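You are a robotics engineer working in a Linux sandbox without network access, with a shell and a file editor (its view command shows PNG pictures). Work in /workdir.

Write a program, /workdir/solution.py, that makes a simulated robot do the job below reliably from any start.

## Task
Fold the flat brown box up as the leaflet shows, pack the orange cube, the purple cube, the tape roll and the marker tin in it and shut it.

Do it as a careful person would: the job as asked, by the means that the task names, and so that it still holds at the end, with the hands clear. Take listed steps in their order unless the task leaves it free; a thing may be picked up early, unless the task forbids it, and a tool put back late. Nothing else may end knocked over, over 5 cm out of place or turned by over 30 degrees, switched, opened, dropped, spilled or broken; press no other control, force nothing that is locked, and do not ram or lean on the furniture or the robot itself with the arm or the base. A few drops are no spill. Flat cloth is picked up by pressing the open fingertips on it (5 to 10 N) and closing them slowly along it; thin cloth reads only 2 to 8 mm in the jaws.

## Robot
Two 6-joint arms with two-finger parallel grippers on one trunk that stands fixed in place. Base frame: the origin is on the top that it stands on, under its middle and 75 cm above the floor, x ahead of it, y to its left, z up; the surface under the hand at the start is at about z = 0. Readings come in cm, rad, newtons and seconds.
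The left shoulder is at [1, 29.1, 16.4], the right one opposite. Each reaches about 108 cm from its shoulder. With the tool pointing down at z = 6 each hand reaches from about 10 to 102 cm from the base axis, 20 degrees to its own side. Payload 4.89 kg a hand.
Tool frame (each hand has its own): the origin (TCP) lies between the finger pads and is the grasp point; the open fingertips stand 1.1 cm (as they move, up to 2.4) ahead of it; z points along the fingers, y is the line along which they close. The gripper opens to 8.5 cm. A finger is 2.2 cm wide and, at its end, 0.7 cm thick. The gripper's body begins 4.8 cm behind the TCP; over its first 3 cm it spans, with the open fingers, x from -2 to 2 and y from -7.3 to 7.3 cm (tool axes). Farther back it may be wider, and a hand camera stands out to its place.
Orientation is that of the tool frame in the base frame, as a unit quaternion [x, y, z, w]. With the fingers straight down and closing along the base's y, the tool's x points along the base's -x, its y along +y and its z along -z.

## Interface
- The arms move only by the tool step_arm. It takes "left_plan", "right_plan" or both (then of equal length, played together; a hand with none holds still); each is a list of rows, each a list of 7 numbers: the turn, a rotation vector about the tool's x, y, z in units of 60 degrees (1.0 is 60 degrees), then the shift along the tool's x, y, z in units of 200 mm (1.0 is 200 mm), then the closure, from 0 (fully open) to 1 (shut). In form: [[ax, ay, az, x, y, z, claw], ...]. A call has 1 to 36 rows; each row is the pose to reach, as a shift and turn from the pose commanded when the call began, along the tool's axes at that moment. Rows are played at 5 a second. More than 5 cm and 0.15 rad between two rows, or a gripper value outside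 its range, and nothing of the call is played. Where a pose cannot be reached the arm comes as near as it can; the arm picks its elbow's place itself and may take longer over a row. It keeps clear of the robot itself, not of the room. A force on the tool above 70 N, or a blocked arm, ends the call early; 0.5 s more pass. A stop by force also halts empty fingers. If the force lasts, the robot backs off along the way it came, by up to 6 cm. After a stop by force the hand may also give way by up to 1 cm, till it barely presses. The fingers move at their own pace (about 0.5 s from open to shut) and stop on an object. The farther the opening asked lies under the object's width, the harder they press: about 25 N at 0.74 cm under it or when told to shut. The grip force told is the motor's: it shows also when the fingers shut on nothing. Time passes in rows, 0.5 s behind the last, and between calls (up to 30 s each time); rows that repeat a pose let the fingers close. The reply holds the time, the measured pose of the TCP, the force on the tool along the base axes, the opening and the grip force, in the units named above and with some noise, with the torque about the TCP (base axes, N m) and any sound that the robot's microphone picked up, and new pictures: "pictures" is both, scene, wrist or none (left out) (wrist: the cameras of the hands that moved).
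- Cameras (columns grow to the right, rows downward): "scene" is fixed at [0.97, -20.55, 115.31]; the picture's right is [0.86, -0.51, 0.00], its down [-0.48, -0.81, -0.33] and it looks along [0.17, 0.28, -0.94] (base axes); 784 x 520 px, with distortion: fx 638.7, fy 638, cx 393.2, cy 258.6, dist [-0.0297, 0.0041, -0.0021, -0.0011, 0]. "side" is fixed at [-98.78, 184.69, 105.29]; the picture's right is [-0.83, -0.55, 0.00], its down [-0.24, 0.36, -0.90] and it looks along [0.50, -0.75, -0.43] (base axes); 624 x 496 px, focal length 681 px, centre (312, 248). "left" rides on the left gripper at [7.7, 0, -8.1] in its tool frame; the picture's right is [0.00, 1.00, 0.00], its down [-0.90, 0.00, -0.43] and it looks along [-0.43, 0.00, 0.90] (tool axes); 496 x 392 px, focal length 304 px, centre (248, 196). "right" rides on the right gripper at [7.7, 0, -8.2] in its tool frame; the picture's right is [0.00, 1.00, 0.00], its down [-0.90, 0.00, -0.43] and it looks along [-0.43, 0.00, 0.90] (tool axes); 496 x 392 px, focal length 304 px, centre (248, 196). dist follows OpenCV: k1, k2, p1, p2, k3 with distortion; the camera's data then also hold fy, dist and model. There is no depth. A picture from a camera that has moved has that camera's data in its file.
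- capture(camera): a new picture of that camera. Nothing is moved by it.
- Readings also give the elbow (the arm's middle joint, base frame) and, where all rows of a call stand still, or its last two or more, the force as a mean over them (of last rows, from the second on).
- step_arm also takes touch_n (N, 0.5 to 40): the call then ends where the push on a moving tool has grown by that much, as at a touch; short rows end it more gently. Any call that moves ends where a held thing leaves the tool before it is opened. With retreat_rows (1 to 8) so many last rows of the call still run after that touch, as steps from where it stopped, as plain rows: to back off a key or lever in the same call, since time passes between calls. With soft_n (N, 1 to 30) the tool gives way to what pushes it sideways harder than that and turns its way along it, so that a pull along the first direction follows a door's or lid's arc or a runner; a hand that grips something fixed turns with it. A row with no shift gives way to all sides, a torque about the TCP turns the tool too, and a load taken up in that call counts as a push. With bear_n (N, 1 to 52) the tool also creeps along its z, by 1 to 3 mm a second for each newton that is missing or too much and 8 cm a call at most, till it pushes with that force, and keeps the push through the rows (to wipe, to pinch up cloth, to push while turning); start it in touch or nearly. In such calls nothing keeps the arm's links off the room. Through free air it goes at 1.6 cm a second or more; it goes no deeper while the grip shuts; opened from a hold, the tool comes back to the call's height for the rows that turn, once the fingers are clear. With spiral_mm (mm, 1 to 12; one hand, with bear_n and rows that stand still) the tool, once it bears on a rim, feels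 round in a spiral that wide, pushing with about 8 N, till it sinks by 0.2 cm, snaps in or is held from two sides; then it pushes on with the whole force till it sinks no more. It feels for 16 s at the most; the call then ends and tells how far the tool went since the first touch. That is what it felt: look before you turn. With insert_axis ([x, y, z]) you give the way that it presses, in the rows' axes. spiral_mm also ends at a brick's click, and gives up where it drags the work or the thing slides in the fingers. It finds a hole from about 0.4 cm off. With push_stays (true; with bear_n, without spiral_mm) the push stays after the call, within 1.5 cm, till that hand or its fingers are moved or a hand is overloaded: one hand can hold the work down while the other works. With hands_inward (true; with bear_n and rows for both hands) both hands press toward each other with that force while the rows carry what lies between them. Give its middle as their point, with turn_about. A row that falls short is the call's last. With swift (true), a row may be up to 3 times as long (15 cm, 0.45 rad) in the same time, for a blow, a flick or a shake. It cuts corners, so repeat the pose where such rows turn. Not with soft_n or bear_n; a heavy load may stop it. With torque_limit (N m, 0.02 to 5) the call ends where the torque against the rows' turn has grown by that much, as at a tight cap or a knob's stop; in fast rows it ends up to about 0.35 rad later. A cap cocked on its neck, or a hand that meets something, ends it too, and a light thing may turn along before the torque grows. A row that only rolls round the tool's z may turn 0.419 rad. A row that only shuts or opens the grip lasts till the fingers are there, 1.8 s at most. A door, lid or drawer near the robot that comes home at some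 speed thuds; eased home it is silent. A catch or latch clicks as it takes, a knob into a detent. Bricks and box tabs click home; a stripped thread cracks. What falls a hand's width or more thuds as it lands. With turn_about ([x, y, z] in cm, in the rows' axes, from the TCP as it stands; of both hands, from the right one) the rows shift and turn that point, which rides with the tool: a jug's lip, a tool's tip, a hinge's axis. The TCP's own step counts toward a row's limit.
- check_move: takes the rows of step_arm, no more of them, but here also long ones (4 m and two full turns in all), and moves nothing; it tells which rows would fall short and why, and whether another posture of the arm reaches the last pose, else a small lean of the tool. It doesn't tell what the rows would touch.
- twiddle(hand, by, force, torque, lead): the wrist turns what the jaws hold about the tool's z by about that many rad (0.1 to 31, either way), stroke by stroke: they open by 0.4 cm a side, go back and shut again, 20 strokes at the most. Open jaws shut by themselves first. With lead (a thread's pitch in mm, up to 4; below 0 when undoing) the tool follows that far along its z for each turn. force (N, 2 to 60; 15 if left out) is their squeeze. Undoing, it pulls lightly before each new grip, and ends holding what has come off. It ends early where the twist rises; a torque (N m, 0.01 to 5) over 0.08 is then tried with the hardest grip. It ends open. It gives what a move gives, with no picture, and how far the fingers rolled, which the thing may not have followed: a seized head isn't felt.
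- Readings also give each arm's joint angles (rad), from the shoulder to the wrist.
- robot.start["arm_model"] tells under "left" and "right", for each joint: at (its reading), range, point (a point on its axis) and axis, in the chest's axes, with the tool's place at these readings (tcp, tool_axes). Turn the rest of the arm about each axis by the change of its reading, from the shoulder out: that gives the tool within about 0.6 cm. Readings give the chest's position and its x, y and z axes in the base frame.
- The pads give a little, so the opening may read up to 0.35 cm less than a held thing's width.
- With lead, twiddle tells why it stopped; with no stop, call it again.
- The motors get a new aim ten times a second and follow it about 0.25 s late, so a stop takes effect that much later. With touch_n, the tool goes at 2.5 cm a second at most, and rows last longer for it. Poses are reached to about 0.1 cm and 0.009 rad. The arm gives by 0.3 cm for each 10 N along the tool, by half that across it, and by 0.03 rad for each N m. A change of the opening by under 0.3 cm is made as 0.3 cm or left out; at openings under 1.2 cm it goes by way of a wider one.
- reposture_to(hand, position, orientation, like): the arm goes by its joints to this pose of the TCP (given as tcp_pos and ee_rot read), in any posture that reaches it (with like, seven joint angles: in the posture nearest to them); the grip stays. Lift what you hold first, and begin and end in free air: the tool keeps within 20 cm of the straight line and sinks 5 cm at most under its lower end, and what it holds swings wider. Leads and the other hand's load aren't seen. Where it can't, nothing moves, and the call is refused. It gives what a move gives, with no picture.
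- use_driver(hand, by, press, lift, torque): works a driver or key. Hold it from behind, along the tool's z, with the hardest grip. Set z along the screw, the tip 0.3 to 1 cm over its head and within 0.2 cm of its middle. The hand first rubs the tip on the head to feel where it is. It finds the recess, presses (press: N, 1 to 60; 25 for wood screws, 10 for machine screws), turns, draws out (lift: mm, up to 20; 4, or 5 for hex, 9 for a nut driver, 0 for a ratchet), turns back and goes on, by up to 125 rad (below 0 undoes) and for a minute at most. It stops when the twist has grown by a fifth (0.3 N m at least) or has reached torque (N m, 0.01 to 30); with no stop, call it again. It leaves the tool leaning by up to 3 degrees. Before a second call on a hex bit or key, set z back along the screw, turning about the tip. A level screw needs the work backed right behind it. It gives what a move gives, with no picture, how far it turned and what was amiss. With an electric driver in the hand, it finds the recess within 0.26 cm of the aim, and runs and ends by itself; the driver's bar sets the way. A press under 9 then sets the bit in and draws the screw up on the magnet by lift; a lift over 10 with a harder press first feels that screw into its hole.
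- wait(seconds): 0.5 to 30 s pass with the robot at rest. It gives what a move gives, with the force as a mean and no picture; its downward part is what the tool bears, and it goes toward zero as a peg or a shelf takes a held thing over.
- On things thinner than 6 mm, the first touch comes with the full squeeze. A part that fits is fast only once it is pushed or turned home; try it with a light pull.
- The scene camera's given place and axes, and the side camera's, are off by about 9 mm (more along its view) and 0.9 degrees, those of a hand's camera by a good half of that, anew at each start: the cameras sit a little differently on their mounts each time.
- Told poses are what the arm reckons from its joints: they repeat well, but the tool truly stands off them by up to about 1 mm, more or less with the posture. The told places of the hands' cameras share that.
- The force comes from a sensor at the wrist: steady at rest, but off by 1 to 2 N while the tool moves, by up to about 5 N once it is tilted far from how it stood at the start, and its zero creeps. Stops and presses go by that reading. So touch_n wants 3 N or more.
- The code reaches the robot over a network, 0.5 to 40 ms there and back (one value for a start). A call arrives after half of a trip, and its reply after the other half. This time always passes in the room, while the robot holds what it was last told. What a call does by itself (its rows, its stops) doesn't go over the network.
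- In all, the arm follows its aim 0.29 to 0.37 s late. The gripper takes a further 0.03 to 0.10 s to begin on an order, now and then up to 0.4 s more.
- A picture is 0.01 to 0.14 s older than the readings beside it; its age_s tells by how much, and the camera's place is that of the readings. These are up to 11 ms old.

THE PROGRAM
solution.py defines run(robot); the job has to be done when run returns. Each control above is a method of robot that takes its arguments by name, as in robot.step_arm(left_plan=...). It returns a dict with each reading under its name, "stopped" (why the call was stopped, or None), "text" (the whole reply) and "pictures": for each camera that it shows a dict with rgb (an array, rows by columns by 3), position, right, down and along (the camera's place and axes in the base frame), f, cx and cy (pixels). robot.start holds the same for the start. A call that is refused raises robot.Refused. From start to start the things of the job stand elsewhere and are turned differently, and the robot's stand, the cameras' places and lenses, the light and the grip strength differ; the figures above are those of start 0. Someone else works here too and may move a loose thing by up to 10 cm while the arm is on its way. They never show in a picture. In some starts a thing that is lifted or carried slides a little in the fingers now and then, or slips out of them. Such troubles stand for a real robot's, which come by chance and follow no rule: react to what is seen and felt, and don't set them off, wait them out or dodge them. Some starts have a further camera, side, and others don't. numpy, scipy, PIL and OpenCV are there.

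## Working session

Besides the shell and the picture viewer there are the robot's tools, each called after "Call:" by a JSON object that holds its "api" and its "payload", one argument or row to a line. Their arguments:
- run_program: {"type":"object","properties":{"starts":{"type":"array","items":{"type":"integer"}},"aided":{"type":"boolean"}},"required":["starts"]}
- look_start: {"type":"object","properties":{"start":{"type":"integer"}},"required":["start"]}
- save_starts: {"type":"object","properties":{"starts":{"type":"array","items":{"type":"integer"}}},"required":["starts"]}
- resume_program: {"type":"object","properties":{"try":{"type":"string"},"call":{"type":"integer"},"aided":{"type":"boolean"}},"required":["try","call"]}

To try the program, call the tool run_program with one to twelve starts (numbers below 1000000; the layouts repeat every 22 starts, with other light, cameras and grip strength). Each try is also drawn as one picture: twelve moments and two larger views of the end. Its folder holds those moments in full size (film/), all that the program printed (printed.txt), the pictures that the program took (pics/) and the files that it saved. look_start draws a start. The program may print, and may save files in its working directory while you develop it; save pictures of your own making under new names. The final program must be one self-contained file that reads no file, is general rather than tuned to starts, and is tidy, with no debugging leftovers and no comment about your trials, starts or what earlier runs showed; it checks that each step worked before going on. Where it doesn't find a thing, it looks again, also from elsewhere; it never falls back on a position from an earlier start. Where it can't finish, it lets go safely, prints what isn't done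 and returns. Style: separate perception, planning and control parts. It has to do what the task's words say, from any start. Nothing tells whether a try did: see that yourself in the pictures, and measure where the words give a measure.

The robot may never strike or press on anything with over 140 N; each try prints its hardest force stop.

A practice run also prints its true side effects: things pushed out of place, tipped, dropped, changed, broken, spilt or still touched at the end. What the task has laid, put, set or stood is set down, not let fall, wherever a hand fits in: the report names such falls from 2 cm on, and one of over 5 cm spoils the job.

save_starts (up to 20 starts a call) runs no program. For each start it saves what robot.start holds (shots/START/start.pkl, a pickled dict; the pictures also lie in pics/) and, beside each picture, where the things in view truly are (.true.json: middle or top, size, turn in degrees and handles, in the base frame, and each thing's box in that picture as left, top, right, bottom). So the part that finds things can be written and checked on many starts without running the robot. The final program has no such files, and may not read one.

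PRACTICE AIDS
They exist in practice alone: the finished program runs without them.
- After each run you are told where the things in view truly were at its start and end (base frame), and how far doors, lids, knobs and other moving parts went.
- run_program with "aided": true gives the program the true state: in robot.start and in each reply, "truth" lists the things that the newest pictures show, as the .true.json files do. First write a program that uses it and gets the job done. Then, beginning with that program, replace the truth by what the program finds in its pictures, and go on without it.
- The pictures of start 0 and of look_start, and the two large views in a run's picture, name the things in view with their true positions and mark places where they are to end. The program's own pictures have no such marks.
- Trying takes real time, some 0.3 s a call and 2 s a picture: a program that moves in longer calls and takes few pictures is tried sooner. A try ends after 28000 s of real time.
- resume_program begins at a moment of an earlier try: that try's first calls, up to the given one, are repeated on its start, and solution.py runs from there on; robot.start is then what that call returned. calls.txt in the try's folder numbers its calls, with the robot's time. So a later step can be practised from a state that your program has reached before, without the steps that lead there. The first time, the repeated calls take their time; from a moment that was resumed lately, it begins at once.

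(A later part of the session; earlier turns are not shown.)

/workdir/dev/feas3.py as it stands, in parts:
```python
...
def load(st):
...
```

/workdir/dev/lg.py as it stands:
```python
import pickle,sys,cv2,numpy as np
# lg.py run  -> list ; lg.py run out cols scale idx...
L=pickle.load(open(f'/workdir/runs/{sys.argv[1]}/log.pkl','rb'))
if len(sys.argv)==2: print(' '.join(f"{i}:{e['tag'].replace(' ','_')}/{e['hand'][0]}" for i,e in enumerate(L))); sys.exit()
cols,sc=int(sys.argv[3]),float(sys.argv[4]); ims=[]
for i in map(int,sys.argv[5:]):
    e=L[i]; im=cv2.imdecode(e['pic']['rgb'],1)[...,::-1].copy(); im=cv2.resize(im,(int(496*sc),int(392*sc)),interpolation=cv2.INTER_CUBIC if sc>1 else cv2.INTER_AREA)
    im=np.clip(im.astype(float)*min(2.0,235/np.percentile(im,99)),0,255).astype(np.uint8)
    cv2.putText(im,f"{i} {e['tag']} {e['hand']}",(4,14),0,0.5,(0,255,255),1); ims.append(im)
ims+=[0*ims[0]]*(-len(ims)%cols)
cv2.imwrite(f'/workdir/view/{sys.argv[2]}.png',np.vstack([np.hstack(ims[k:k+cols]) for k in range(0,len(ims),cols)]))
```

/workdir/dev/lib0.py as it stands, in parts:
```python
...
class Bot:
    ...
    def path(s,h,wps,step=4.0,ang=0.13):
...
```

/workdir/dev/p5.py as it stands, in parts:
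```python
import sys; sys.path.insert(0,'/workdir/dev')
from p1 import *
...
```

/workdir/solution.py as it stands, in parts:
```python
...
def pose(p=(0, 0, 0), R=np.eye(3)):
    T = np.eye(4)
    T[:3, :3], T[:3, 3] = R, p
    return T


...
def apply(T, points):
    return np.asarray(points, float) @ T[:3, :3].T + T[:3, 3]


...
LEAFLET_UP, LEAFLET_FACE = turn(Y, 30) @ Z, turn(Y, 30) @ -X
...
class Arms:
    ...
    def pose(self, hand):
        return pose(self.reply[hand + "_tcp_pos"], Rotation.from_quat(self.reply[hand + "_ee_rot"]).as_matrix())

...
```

```bash
cd /workdir; cat dev/feas3.py; mkdir -p feas; (OMP_NUM_THREADS=1 nohup sh -c 'for n in 0 1 2 3 4 5 6 7 8 9 10 11 12 13 14 15 16 17 18 19; do python3 dev/feas3.py $n > feas/$n.txt 2>&1; done' >/dev/null 2>&1 &) ; for r in 068_start0 068_start7 071_start1 071_start8 071_start15 071_start17 075_start0 075_start4 075_start12; do echo $r $(python3 dev/lg.py $r | wc -w); done; python3 dev/lg.py 075_start4; python3 dev/lg.py 075_start4 a 4 0.95 0 1 2 3 4 5 6 7 8 9 10 11
```

```text
import sys; sys.path.insert(0,'/workdir')
from solution import *
import json,glob
def load(st):
    sc=Scene()
    for f in sorted(glob.glob(f'shots/{st}/pics/*.true.json')):
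        t=json.load(open(f)); absorb(sc,{'truth':t if isinstance(t,list) else t['things']})
    if st==8: sc.goods['tape roll']=planar(4.4,-26.4,16); sc.goods['tape roll'][2,3]=.4
    if sc.tray is None: sc.tray=planar(*np.mean([T[:2,3] for T in sc.goods.values()],0),yaw_of(sc.goods['tape roll']))
    B=sc.box[1,3]<0; dx=5*(sc.box[1,3]>0 and st not in (8,15)); dy=45*(not B)
    sc.clutter=((planar(48.1+dx,10.1+dy,0),np.array([4.5,4.5,8])),(planar(28.3+dx,43.3+dy,-4),np.array([12,9,3.])),(planar(43.6+dx,-83.6+dy,142),np.array([4.5,7,9.])),(planar(77+dx,-39.8+dy,0),np.array([15,19,9.])))
    sc.angles=dict.fromkeys(PANELS,0.0)
    return sc
class FakeArms:
    reply={'time_s':0}
class Dry(Bench):
    moves=0
    def slide(s,way):
        hand,keys,count,claw=plan_slide(s.scene,way)
        if hand is None: raise Failed('no slide')
        s.scene.box=way[count-1]; s.moves+=1; s.out.append(f'>{"" if count==len(way) else "part"}({s.scene.box[0,3]:.0f},{s.scene.box[1,3]:.0f},{yaw_of(s.scene.box):.0f})')
    def inspect(s,*a): pass
import io,contextlib
def dry(st):
    sc=load(st); A=sc.angles; D=Dry(FakeArms,sc,None); D.out=[]; t0=time.time()
    def go(f):
        with contextlib.redirect_stdout(io.StringIO()): p=D.make_room(f)
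        D.out.append(f'{short(p.stroke.name)[:6]}:{p.hand[0]}{p.room:.1f}'+('!!' if p.room<.8 else '')); return p
    try:
        while (t:=[n for n in ('right side','left side') if A[n]<70]): A[go(lambda:[flap_stroke(n,A) for n in t]).stroke.name]=84
        while (t:=[n for n in PANELS if 'ear' in n and A[n]<70]): A[go(lambda:[ear_stroke(n,A) for n in t]).stroke.name]=84
        go(lambda:[flap_stroke('inner',A)]); A.update(front=47,inner=23)
        go(lambda:[roll_stroke(A)]); A.update(front=90,inner=90,rim=90)
        go(lambda:[flap_stroke('flap',A)]); A['flap']=62
        go(lambda:[swing_stroke(A)]); A['lid']=42
        go(lambda:[lid_stroke(A,['right wing','left wing'])]); A.update({'back':42,'lid':18,'flap':104,'right wing':87,'left wing':87}); sc.box=sc.box@planar(0,-3,0)
        while sc.goods:
            n=min(sc.goods,key=lambda n:GOODS[n].height); p=go(lambda:[pack_stroke(sc,n)]); del sc.goods[n]; sc.packed[n]=pose([*apply(p.work[1],[0,0,1.5])[:2],CARD])
        go(lambda:[shut_stroke(A)])
    except Failed as e: D.out.append('FAILED '+str(e))
    print(st,D.moves,f'{time.time()-t0:.0f}s',' '.join(D.out),flush=True)
if __name__=='__main__':
    for st in map(int,sys.argv[1:]): dry(st)
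068_start0 51
068_start7 118
071_start1 77
071_start8 77
071_start15 49
071_start17 82
075_start0 128
075_start4 115
075_start12 114
0:survey/l 1:survey/l 2:survey/l 3:survey/l 4:survey/l 5:survey/r 6:survey/r 7:survey/r 8:survey/r 9:survey/r 10:look_/l 11:confirm/l 12:confirm/r 13:peak/l 14:peak/r 15:look_right_side/r 16:confirm/l 17:look_/l 18:confirm/l 19:confirm/r 20:peak/l 21:peak/r 22:look_left_side/r 23:confirm/l 24:confirm/r 25:peak/l 26:peak/r 27:look_right_front_ear/l 28:confirm/l 29:look_/l 30:confirm/l 31:confirm/r 32:peak/l 33:peak/r 34:look_left_front_ear/l 35:confirm/r 36:look_/l 37:confirm/l 38:confirm/r 39:peak/l 40:peak/r 41:look_left_back_ear/l 42:confirm/r 43:look_/r 44:confirm/l 45:confirm/r 46:peak/l 47:peak/r 48:look_right_back_ear/r 49:confirm/l 50:look_/l 51:confirm/l 52:confirm/r 53:peak/l 54:peak/r 55:pinched/l 56:pinched/r 57:look_inner/l 58:confirm/r 59:look_/l 60:confirm/l 61:confirm/r 62:arc/l 63:arc/r 64:down/l 65:down/r 66:pinch/l 67:pinch/r 68:pinched/l 69:pinched/r 70:ratchet/l 71:ratchet/r 72:ratchet/l 73:ratchet/r 74:ratchet/l 75:ratchet/r 76:look_inner/l 77:confirm/l 78:confirm/r 79:peak/l 80:peak/r 81:look_flap/r 82:confirm/l 83:look_/l 84:confirm/l 85:confirm/r 86:on/l 87:on/r 88:ridden/l 89:ridden/r 90:look_flap/l 91:confirm/r 92:look_/l 93:confirm/l 94:confirm/r 95:on/l 96:on/r 97:ridden/l 98:ridden/r 99:look_/l 100:confirm/r 101:look_/l 102:confirm/l 103:confirm/r 104:on/l 105:on/r 106:ridden/l 107:ridden/r 108:look_/l 109:confirm/l 110:confirm/r 111:on/l 112:on/r 113:ridden/l 114:ridden/r
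```

View /workdir/view/a.png

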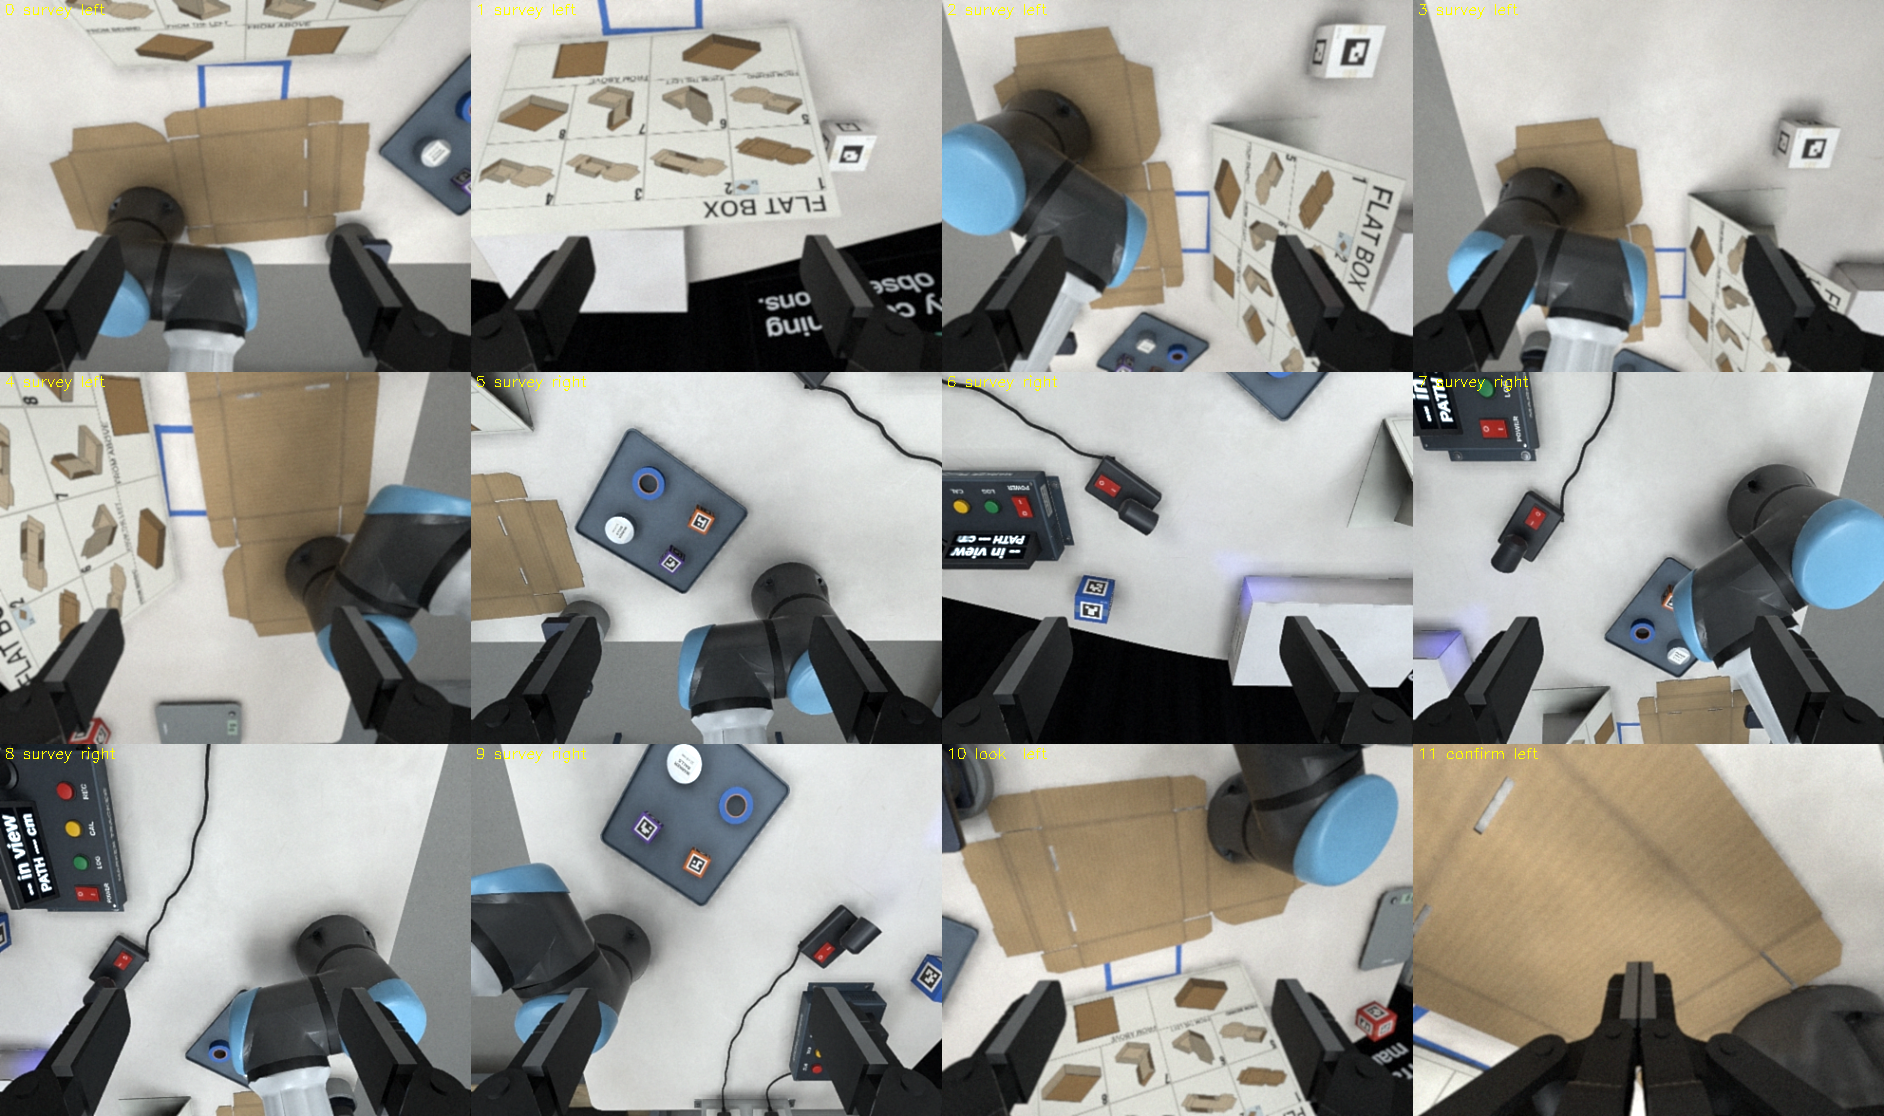

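```bash
cd /workdir; python3 dev/lg.py 075_start4 a 5 0.78 15 18 19 22 23 24 27 30 31 48 51 52 57 60 61 76 77 78 81 90; python3 - <<'E'
import pickle,cv2,numpy as np,glob
ims=[]
for r in sorted(glob.glob('/workdir/runs/0[67][158]_start*/log.pkl')):
    L=pickle.load(open(r,'rb'))
    for h in ('left','right'):
        es=[e for e in L if e['hand']==h and e['tag'].startswith(('look','survey'))]
        if not es: continue
        e=es[0] if h=='left' else es[len(es)*2//3]
        im=cv2.imdecode(e['pic']['rgb'],1)[...,::-1].copy(); im=cv2.resize(im,(310,245),interpolation=cv2.INTER_AREA); cv2.putText(im,r[14:-8]+h[0],(4,14),0,0.5,(0,255,255),1); ims.append(im)
ims+=[0*ims[0]]*(-len(ims)%6)
cv2.imwrite('/workdir/view/b.png',np.vstack([np.hstack(ims[k:k+6]) for k in range(0,len(ims),6)]))
print({k:v for k,v in e['pic'].items() if k!='rgb'})
E
```

```text
{'position': array([14.01,  5.39, 41.64]), 'right': array([ 0.0063,  0.9507, -0.3099]), 'down': array([0.9018, 0.1284, 0.4126]), 'along': array([ 0.4321, -0.282 , -0.8566]), 'f': 303.6, 'cx': 248.0, 'cy': 196.0, 'age_s': 0.086}
```

View /workdir/view/a.png

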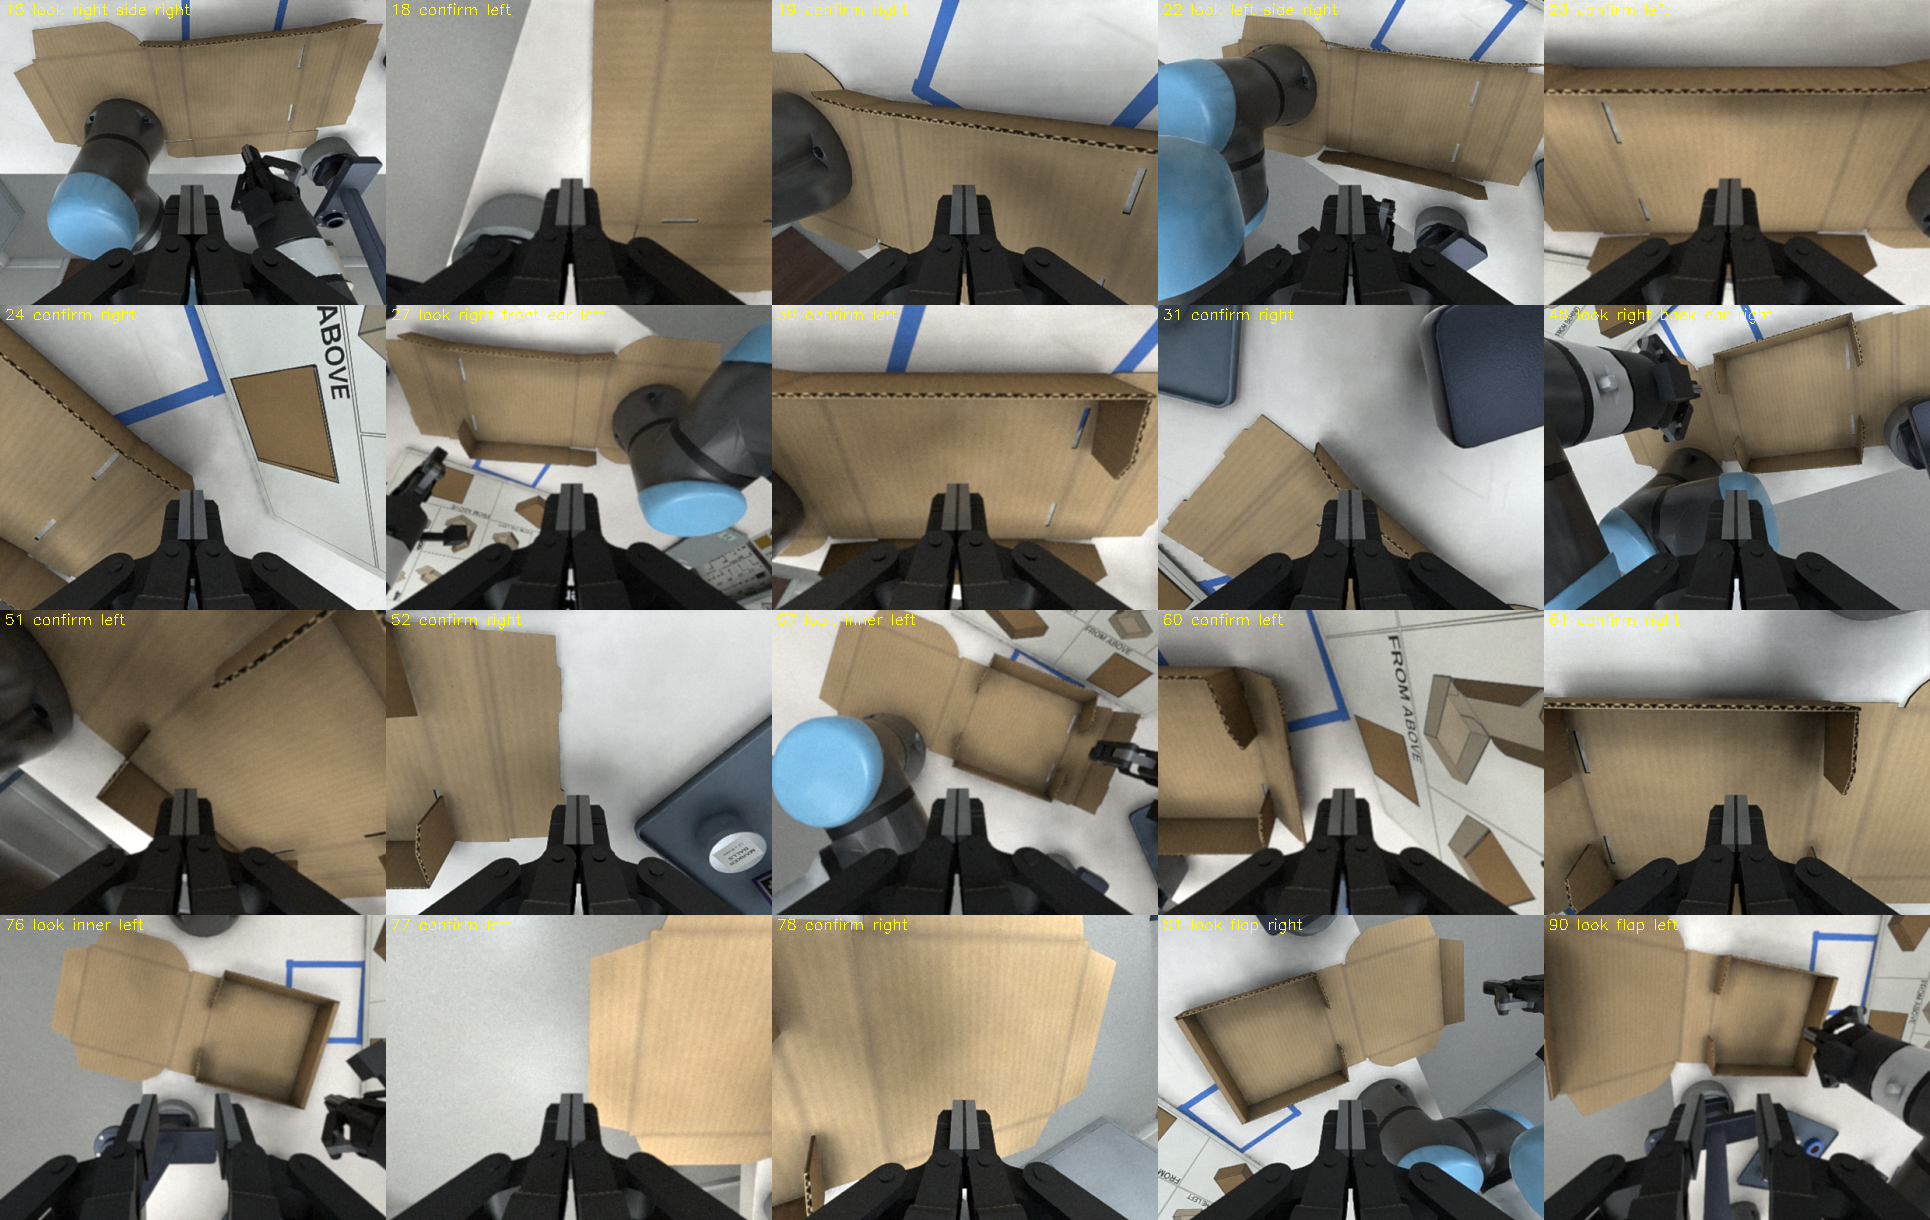

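View /workdir/view/b.png

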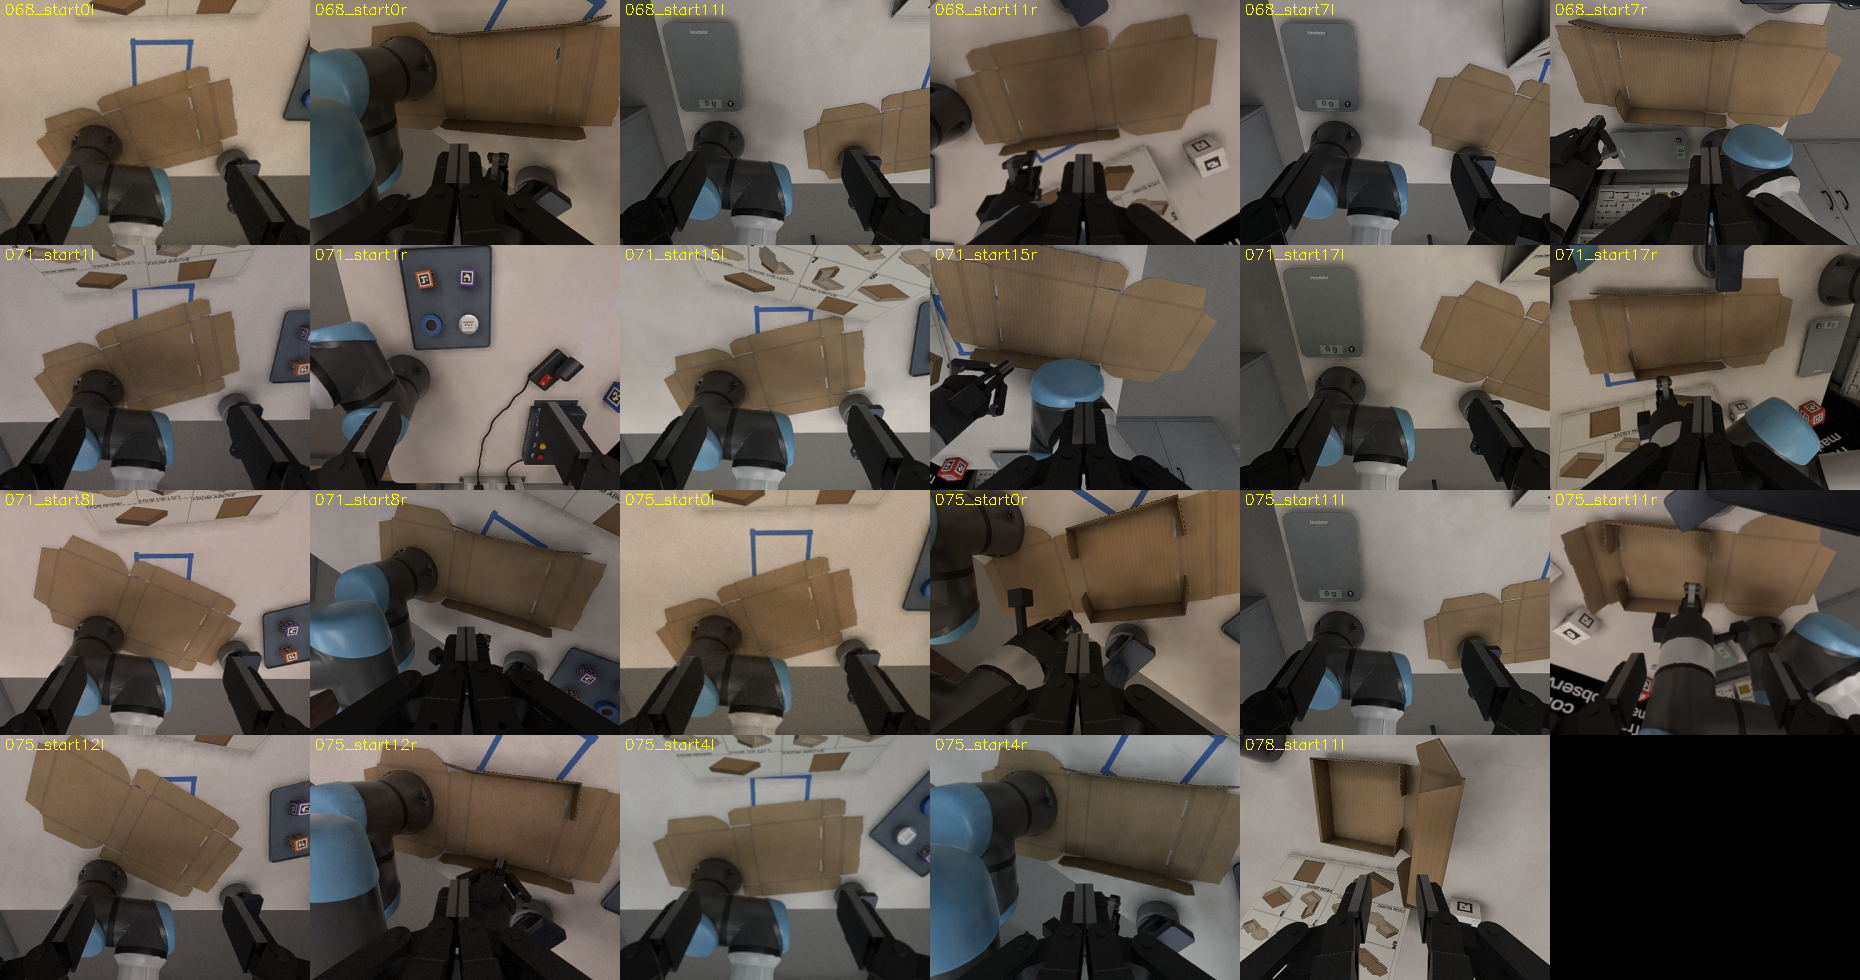

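```bash
cd /workdir; cat > dev/pl.py <<'E'
import sys,pickle,glob; sys.path.insert(0,'/workdir')
def load(run): return pickle.load(open(f'/workdir/runs/{run}/log.pkl','rb'))
RUNS=['068_start0','068_start7','068_start11','071_start1','071_start8','071_start15','071_start17','075_start0','075_start4','075_start11','075_start12']
E
OMP_NUM_THREADS=1 python3 - <<'E'
import sys; sys.path.insert(0,'dev')
from pl import *
import numpy as np,json
np.set_printoptions(precision=1,suppress=True,linewidth=200)
for r in RUNS:
    L=load(r); last={}
    for i,e in enumerate(L):
        for t in e['truth']:
            n=t['name']
            if n.startswith('flat brown') or 'centre' not in t: continue
            c=np.array([*t['centre'],t.get('yaw',0)])
            if n in last and (np.abs(c-last[n])[:3].max()>0.5): print(r,i,e['tag'],n,last[n],c)
            last[n]=c
print(last)
for st in range(20):
    p=pickle.load(open(f'shots/{st}/start.pkl','rb'))['pictures']
    print(st,[(k,round(v['f']),v['rgb'].shape[:2],v.get('dist'),v.get('model')) for k,v in p.items() if k in('left','right')])
print(p['scene'].keys())
E
cat feas/*.txt
```

```text
075_start4 36 look  orange cube [ 22.8 -24.5   2.1 152. ] [ 23.3 -26.3   2.1 145. ]
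075_start4 36 look  purple cube [ 15.1 -19.1   2.1 140. ] [ 16.4 -20.    2.1 133. ]
075_start4 36 look  tape roll [ 28.8 -15.9   1.4 145. ] [ 30.4 -18.5   1.4 138. ]
075_start4 36 look  marker tin [ 21.1 -10.5   1.9 145. ] [ 23.4 -12.2   1.9 138. ]
075_start4 43 look  orange cube [ 23.3 -26.3   2.1 145. ] [ 22.3 -28.8   2.1 154. ]
075_start4 43 look  purple cube [ 16.4 -20.    2.1 133. ] [ 14.4 -23.7   2.1 142. ]
075_start4 43 look  tape roll [ 30.4 -18.5   1.4 138. ] [ 28.1 -20.    1.4 148. ]
075_start4 43 look  marker tin [ 23.4 -12.2   1.9 138. ] [ 20.1 -15.    1.9 147. ]
075_start11 115 confirm tape roll [  5.4 -68.9   1.4 -47. ] [ 22.7 -14.3  10.3 123. ]
075_start11 116 look  tape roll [ 22.7 -14.3  10.3 123. ] [ 22.6 -14.3   1.3 123. ]
075_start11 118 look  marker tin [ 11.8 -75.8   1.9 -47. ] [  8.7 -67.3   1.9 -46. ]
075_start11 120 confirm marker tin [  8.7 -67.3   1.9 -46. ] [ 23.  -21.7  10.6 109. ]
075_start11 121 look  marker tin [ 23.  -21.7  10.6 109. ] [ 23.1 -21.7   1.8 109. ]
075_start11 123 confirm orange cube [ 13.2 -61.8   2.1 -40. ] [ 30.6 -21.1  11.   33. ]
075_start11 124 look  orange cube [ 30.6 -21.1  11.   33. ] [ 30.7 -21.1   2.   34. ]
075_start11 126 confirm purple cube [ 19.5 -68.7   2.1 -52. ] [ 30.2 -13.7  11.   48. ]
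075_start11 127 look  purple cube [ 30.2 -13.7  11.   48. ] [ 30.2 -13.7   2.   48. ]
{'orange cube': array([ 19.5, -12.9,   2.1,  20. ]), 'purple cube': array([ 28.7, -10.7,   2.1,   8. ]), 'tape roll': array([ 22. , -23.1,   1.4,  13. ]), 'marker tin': array([ 31.1, -20.9,   1.9,  13. ]), 'flat box leaflet': array([ 53.3,  21.9,  13.3, -99. ]), 'goods tray': array([ 25.4, -17.1,   0.7,  13. ]), 'test lamp switch': array([ 46.7, -41.1,   3. ,   0. ]), 'violet test lamp': array([ 48.6, -38.6,   4.2, 142. ]), 'tracker power switch': array([ 49.5, -55. ,   5.1,   0. ]), 'log key': array([ 49.5, -60. ,   4.8,   0. ]), 'calibration key': array([ 49.5, -65. ,   4.8,   0. ]), 'record key': array([ 49.5, -70. ,   4.8,   0. ])}
0 [('right', 304, (392, 496), None, None), ('left', 304, (392, 496), None, None)]
1 [('right', 304, (392, 496), None, None), ('left', 304, (392, 496), None, None)]
2 [('right', 304, (392, 496), None, None), ('left', 304, (392, 496), None, None)]
3 [('right', 304, (392, 496), None, None), ('left', 304, (392, 496), None, None)]
4 [('right', 304, (392, 496), None, None), ('left', 304, (392, 496), None, None)]
5 [('right', 304, (392, 496), None, None), ('left', 304, (392, 496), None, None)]
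6 [('right', 304, (392, 496), None, None), ('left', 304, (392, 496), None, None)]
7 [('right', 304, (392, 496), None, None), ('left', 304, (392, 496), None, None)]
8 [('right', 304, (392, 496), None, None), ('left', 304, (392, 496), None, None)]
9 [('right', 304, (392, 496), None, None), ('left', 304, (392, 496), None, None)]
10 [('right', 304, (392, 496), None, None), ('left', 304, (392, 496), None, None)]
11 [('right', 304, (392, 496), None, None), ('left', 304, (392, 496), None, None)]
12 [('right', 304, (392, 496), None, None), ('left', 304, (392, 496), None, None)]
13 [('right', 304, (392, 496), None, None), ('left', 304, (392, 496), None, None)]
14 [('right', 304, (392, 496), None, None), ('left', 304, (392, 496), None, None)]
15 [('right', 304, (392, 496), None, None), ('left', 304, (392, 496), None, None)]
16 [('right', 304, (392, 496), None, None), ('left', 304, (392, 496), None, None)]
17 [('right', 304, (392, 496), None, None), ('left', 304, (392, 496), None, None)]
18 [('right', 304, (392, 496), None, None), ('left', 304, (392, 496), None, None)]
19 [('right', 304, (392, 496), None, None), ('left', 304, (392, 496), None, None)]
dict_keys(['position', 'right', 'down', 'along', 'f', 'cx', 'cy', 'fy', 'dist', 'model', 'age_s', 'rgb'])
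0 8 88s Lside:l3.0 >(15,17,15) Rside:l2.7 RFE:r2.8 >(19,12,-5) RBE:l3.0 >(25,13,5) LFE:r3.0 >(12,12,45) LBE:l3.0 inner:r3.0 roll:r2.9 >(28,18,90) flap:l3.0 >(12,16,80) swing:l3.0 >(26,6,55) lid:l2.8 >(24,7,55) tape r:r2.5 marker:l2.6 orange:r2.3 purple:l2.2 shut:l1.6
```

```bash
cd /workdir; cat > dev/c1.py <<'E'
import sys; sys.path.insert(0,'/workdir/dev')
from pl import *
import numpy as np,cv2
rows=[]
for r,i in [('068_start0',0),('068_start0',30),('075_start0',48),('068_start7',60),('071_start1',0),('075_start11',113),('075_start11',116),('075_start11',124),('075_start4',57),('075_start12',50),('075_start4',60),('079_start11',-4)]:
    L=load(r); e=L[i]; im=cv2.imdecode(e['pic']['rgb'],1).astype(np.float32); b=cv2.GaussianBlur(im,(0,0),0.8)+4
    l=np.log(b); w=l[...,0]-l[...,2]; g=l[...,1]-(l[...,0]+l[...,2])/2
    v=b.mean(-1); ref=np.median(w[v>np.percentile(v,85)])
    a=np.clip(im*min(2,235/np.percentile(im,99)),0,255)[...,::-1].astype(np.uint8)
    c=cv2.applyColorMap(np.clip((w-ref+0.2)*255,0,255).astype(np.uint8),cv2.COLORMAP_TURBO)
    cv2.putText(c,f'{r} {i} {e["hand"]} {ref:.2f}',(4,14),0,0.5,(255,255,255),1)
    rows.append(cv2.resize(np.hstack([a,c]),None,fx=.65,fy=.65,interpolation=cv2.INTER_AREA))
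cv2.imwrite('/workdir/view/a.png',np.vstack([np.hstack(rows[k:k+3]) for k in range(0,12,3)]))
E
OMP_NUM_THREADS=1 python3 dev/c1.py
```

```text
(no output)
```

View /workdir/view/a.png

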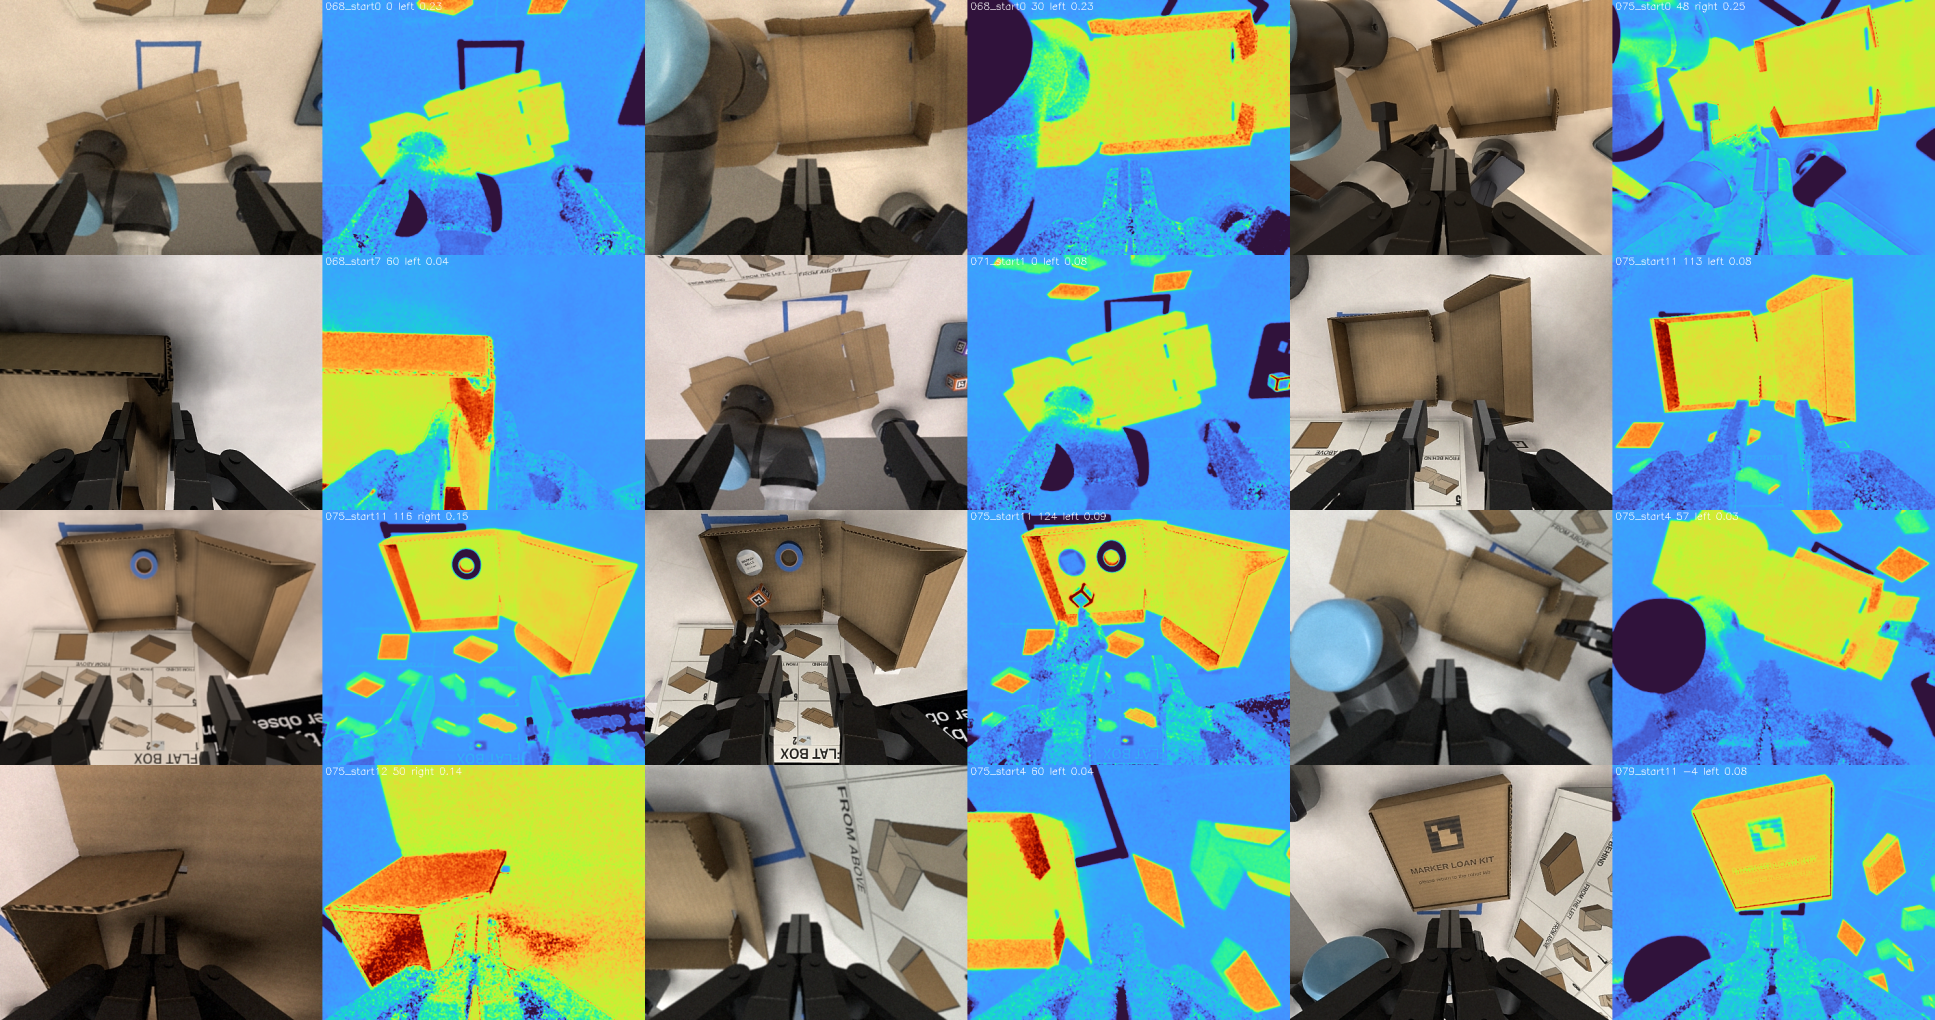

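```bash
cd /workdir; cat > dev/c2.py <<'E'
import sys; sys.path.insert(0,'/workdir/dev')
from pl import *
from solution import *
def cam(p): return pose(p['position'],np.column_stack([p['right'],p['down'],p['along']]))
def ortho(e,T,us,vs):
    p=e['pic']; im=cv2.imdecode(p['rgb'],1); g=np.stack([*np.meshgrid(us,vs),np.zeros((len(vs),len(us)))],-1)
    c=apply(np.linalg.inv(cam(p))@T,g); return cv2.remap(im,(c[...,0]/c[...,2]*p['f']+p['cx']).astype('f4'),(c[...,1]/c[...,2]*p['f']+p['cy']).astype('f4'),cv2.INTER_CUBIC)
L=load('075_start11'); rows=[]
for i in (114,117,122,125):
    im=cv2.imdecode(L[i]['pic']['rgb'],1); rows.append(im)
top=np.hstack(rows)
outs=[]
for r,i in (('075_start4',1),('071_start15',1)):
    e=load(r)[i]; B=e['leaflet']@pose(R=np.column_stack([-Y,LEAFLET_UP,np.cross(-Y,LEAFLET_UP)]))
    o=ortho(e,B,np.arange(-24.8,24.8,.05),np.arange(33,-2,-.05))
    for u in range(-20,21,5): cv2.line(o,(int((u+24.8)/.05),0),(int((u+24.8)/.05),699),(0,0,255),1)
    for v in range(0,31,5): cv2.line(o,(0,int((33-v)/.05)),(999,int((33-v)/.05)),(0,0,255),1)
    outs.append(o[:,:992])
im=np.vstack([top,np.hstack(outs)])
cv2.imwrite('/workdir/view/a.png',np.clip(im[...,::-1]*1.3,0,255).astype('u1'))
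E
OMP_NUM_THREADS=1 python3 dev/c2.py
```

```text
(no output)
```

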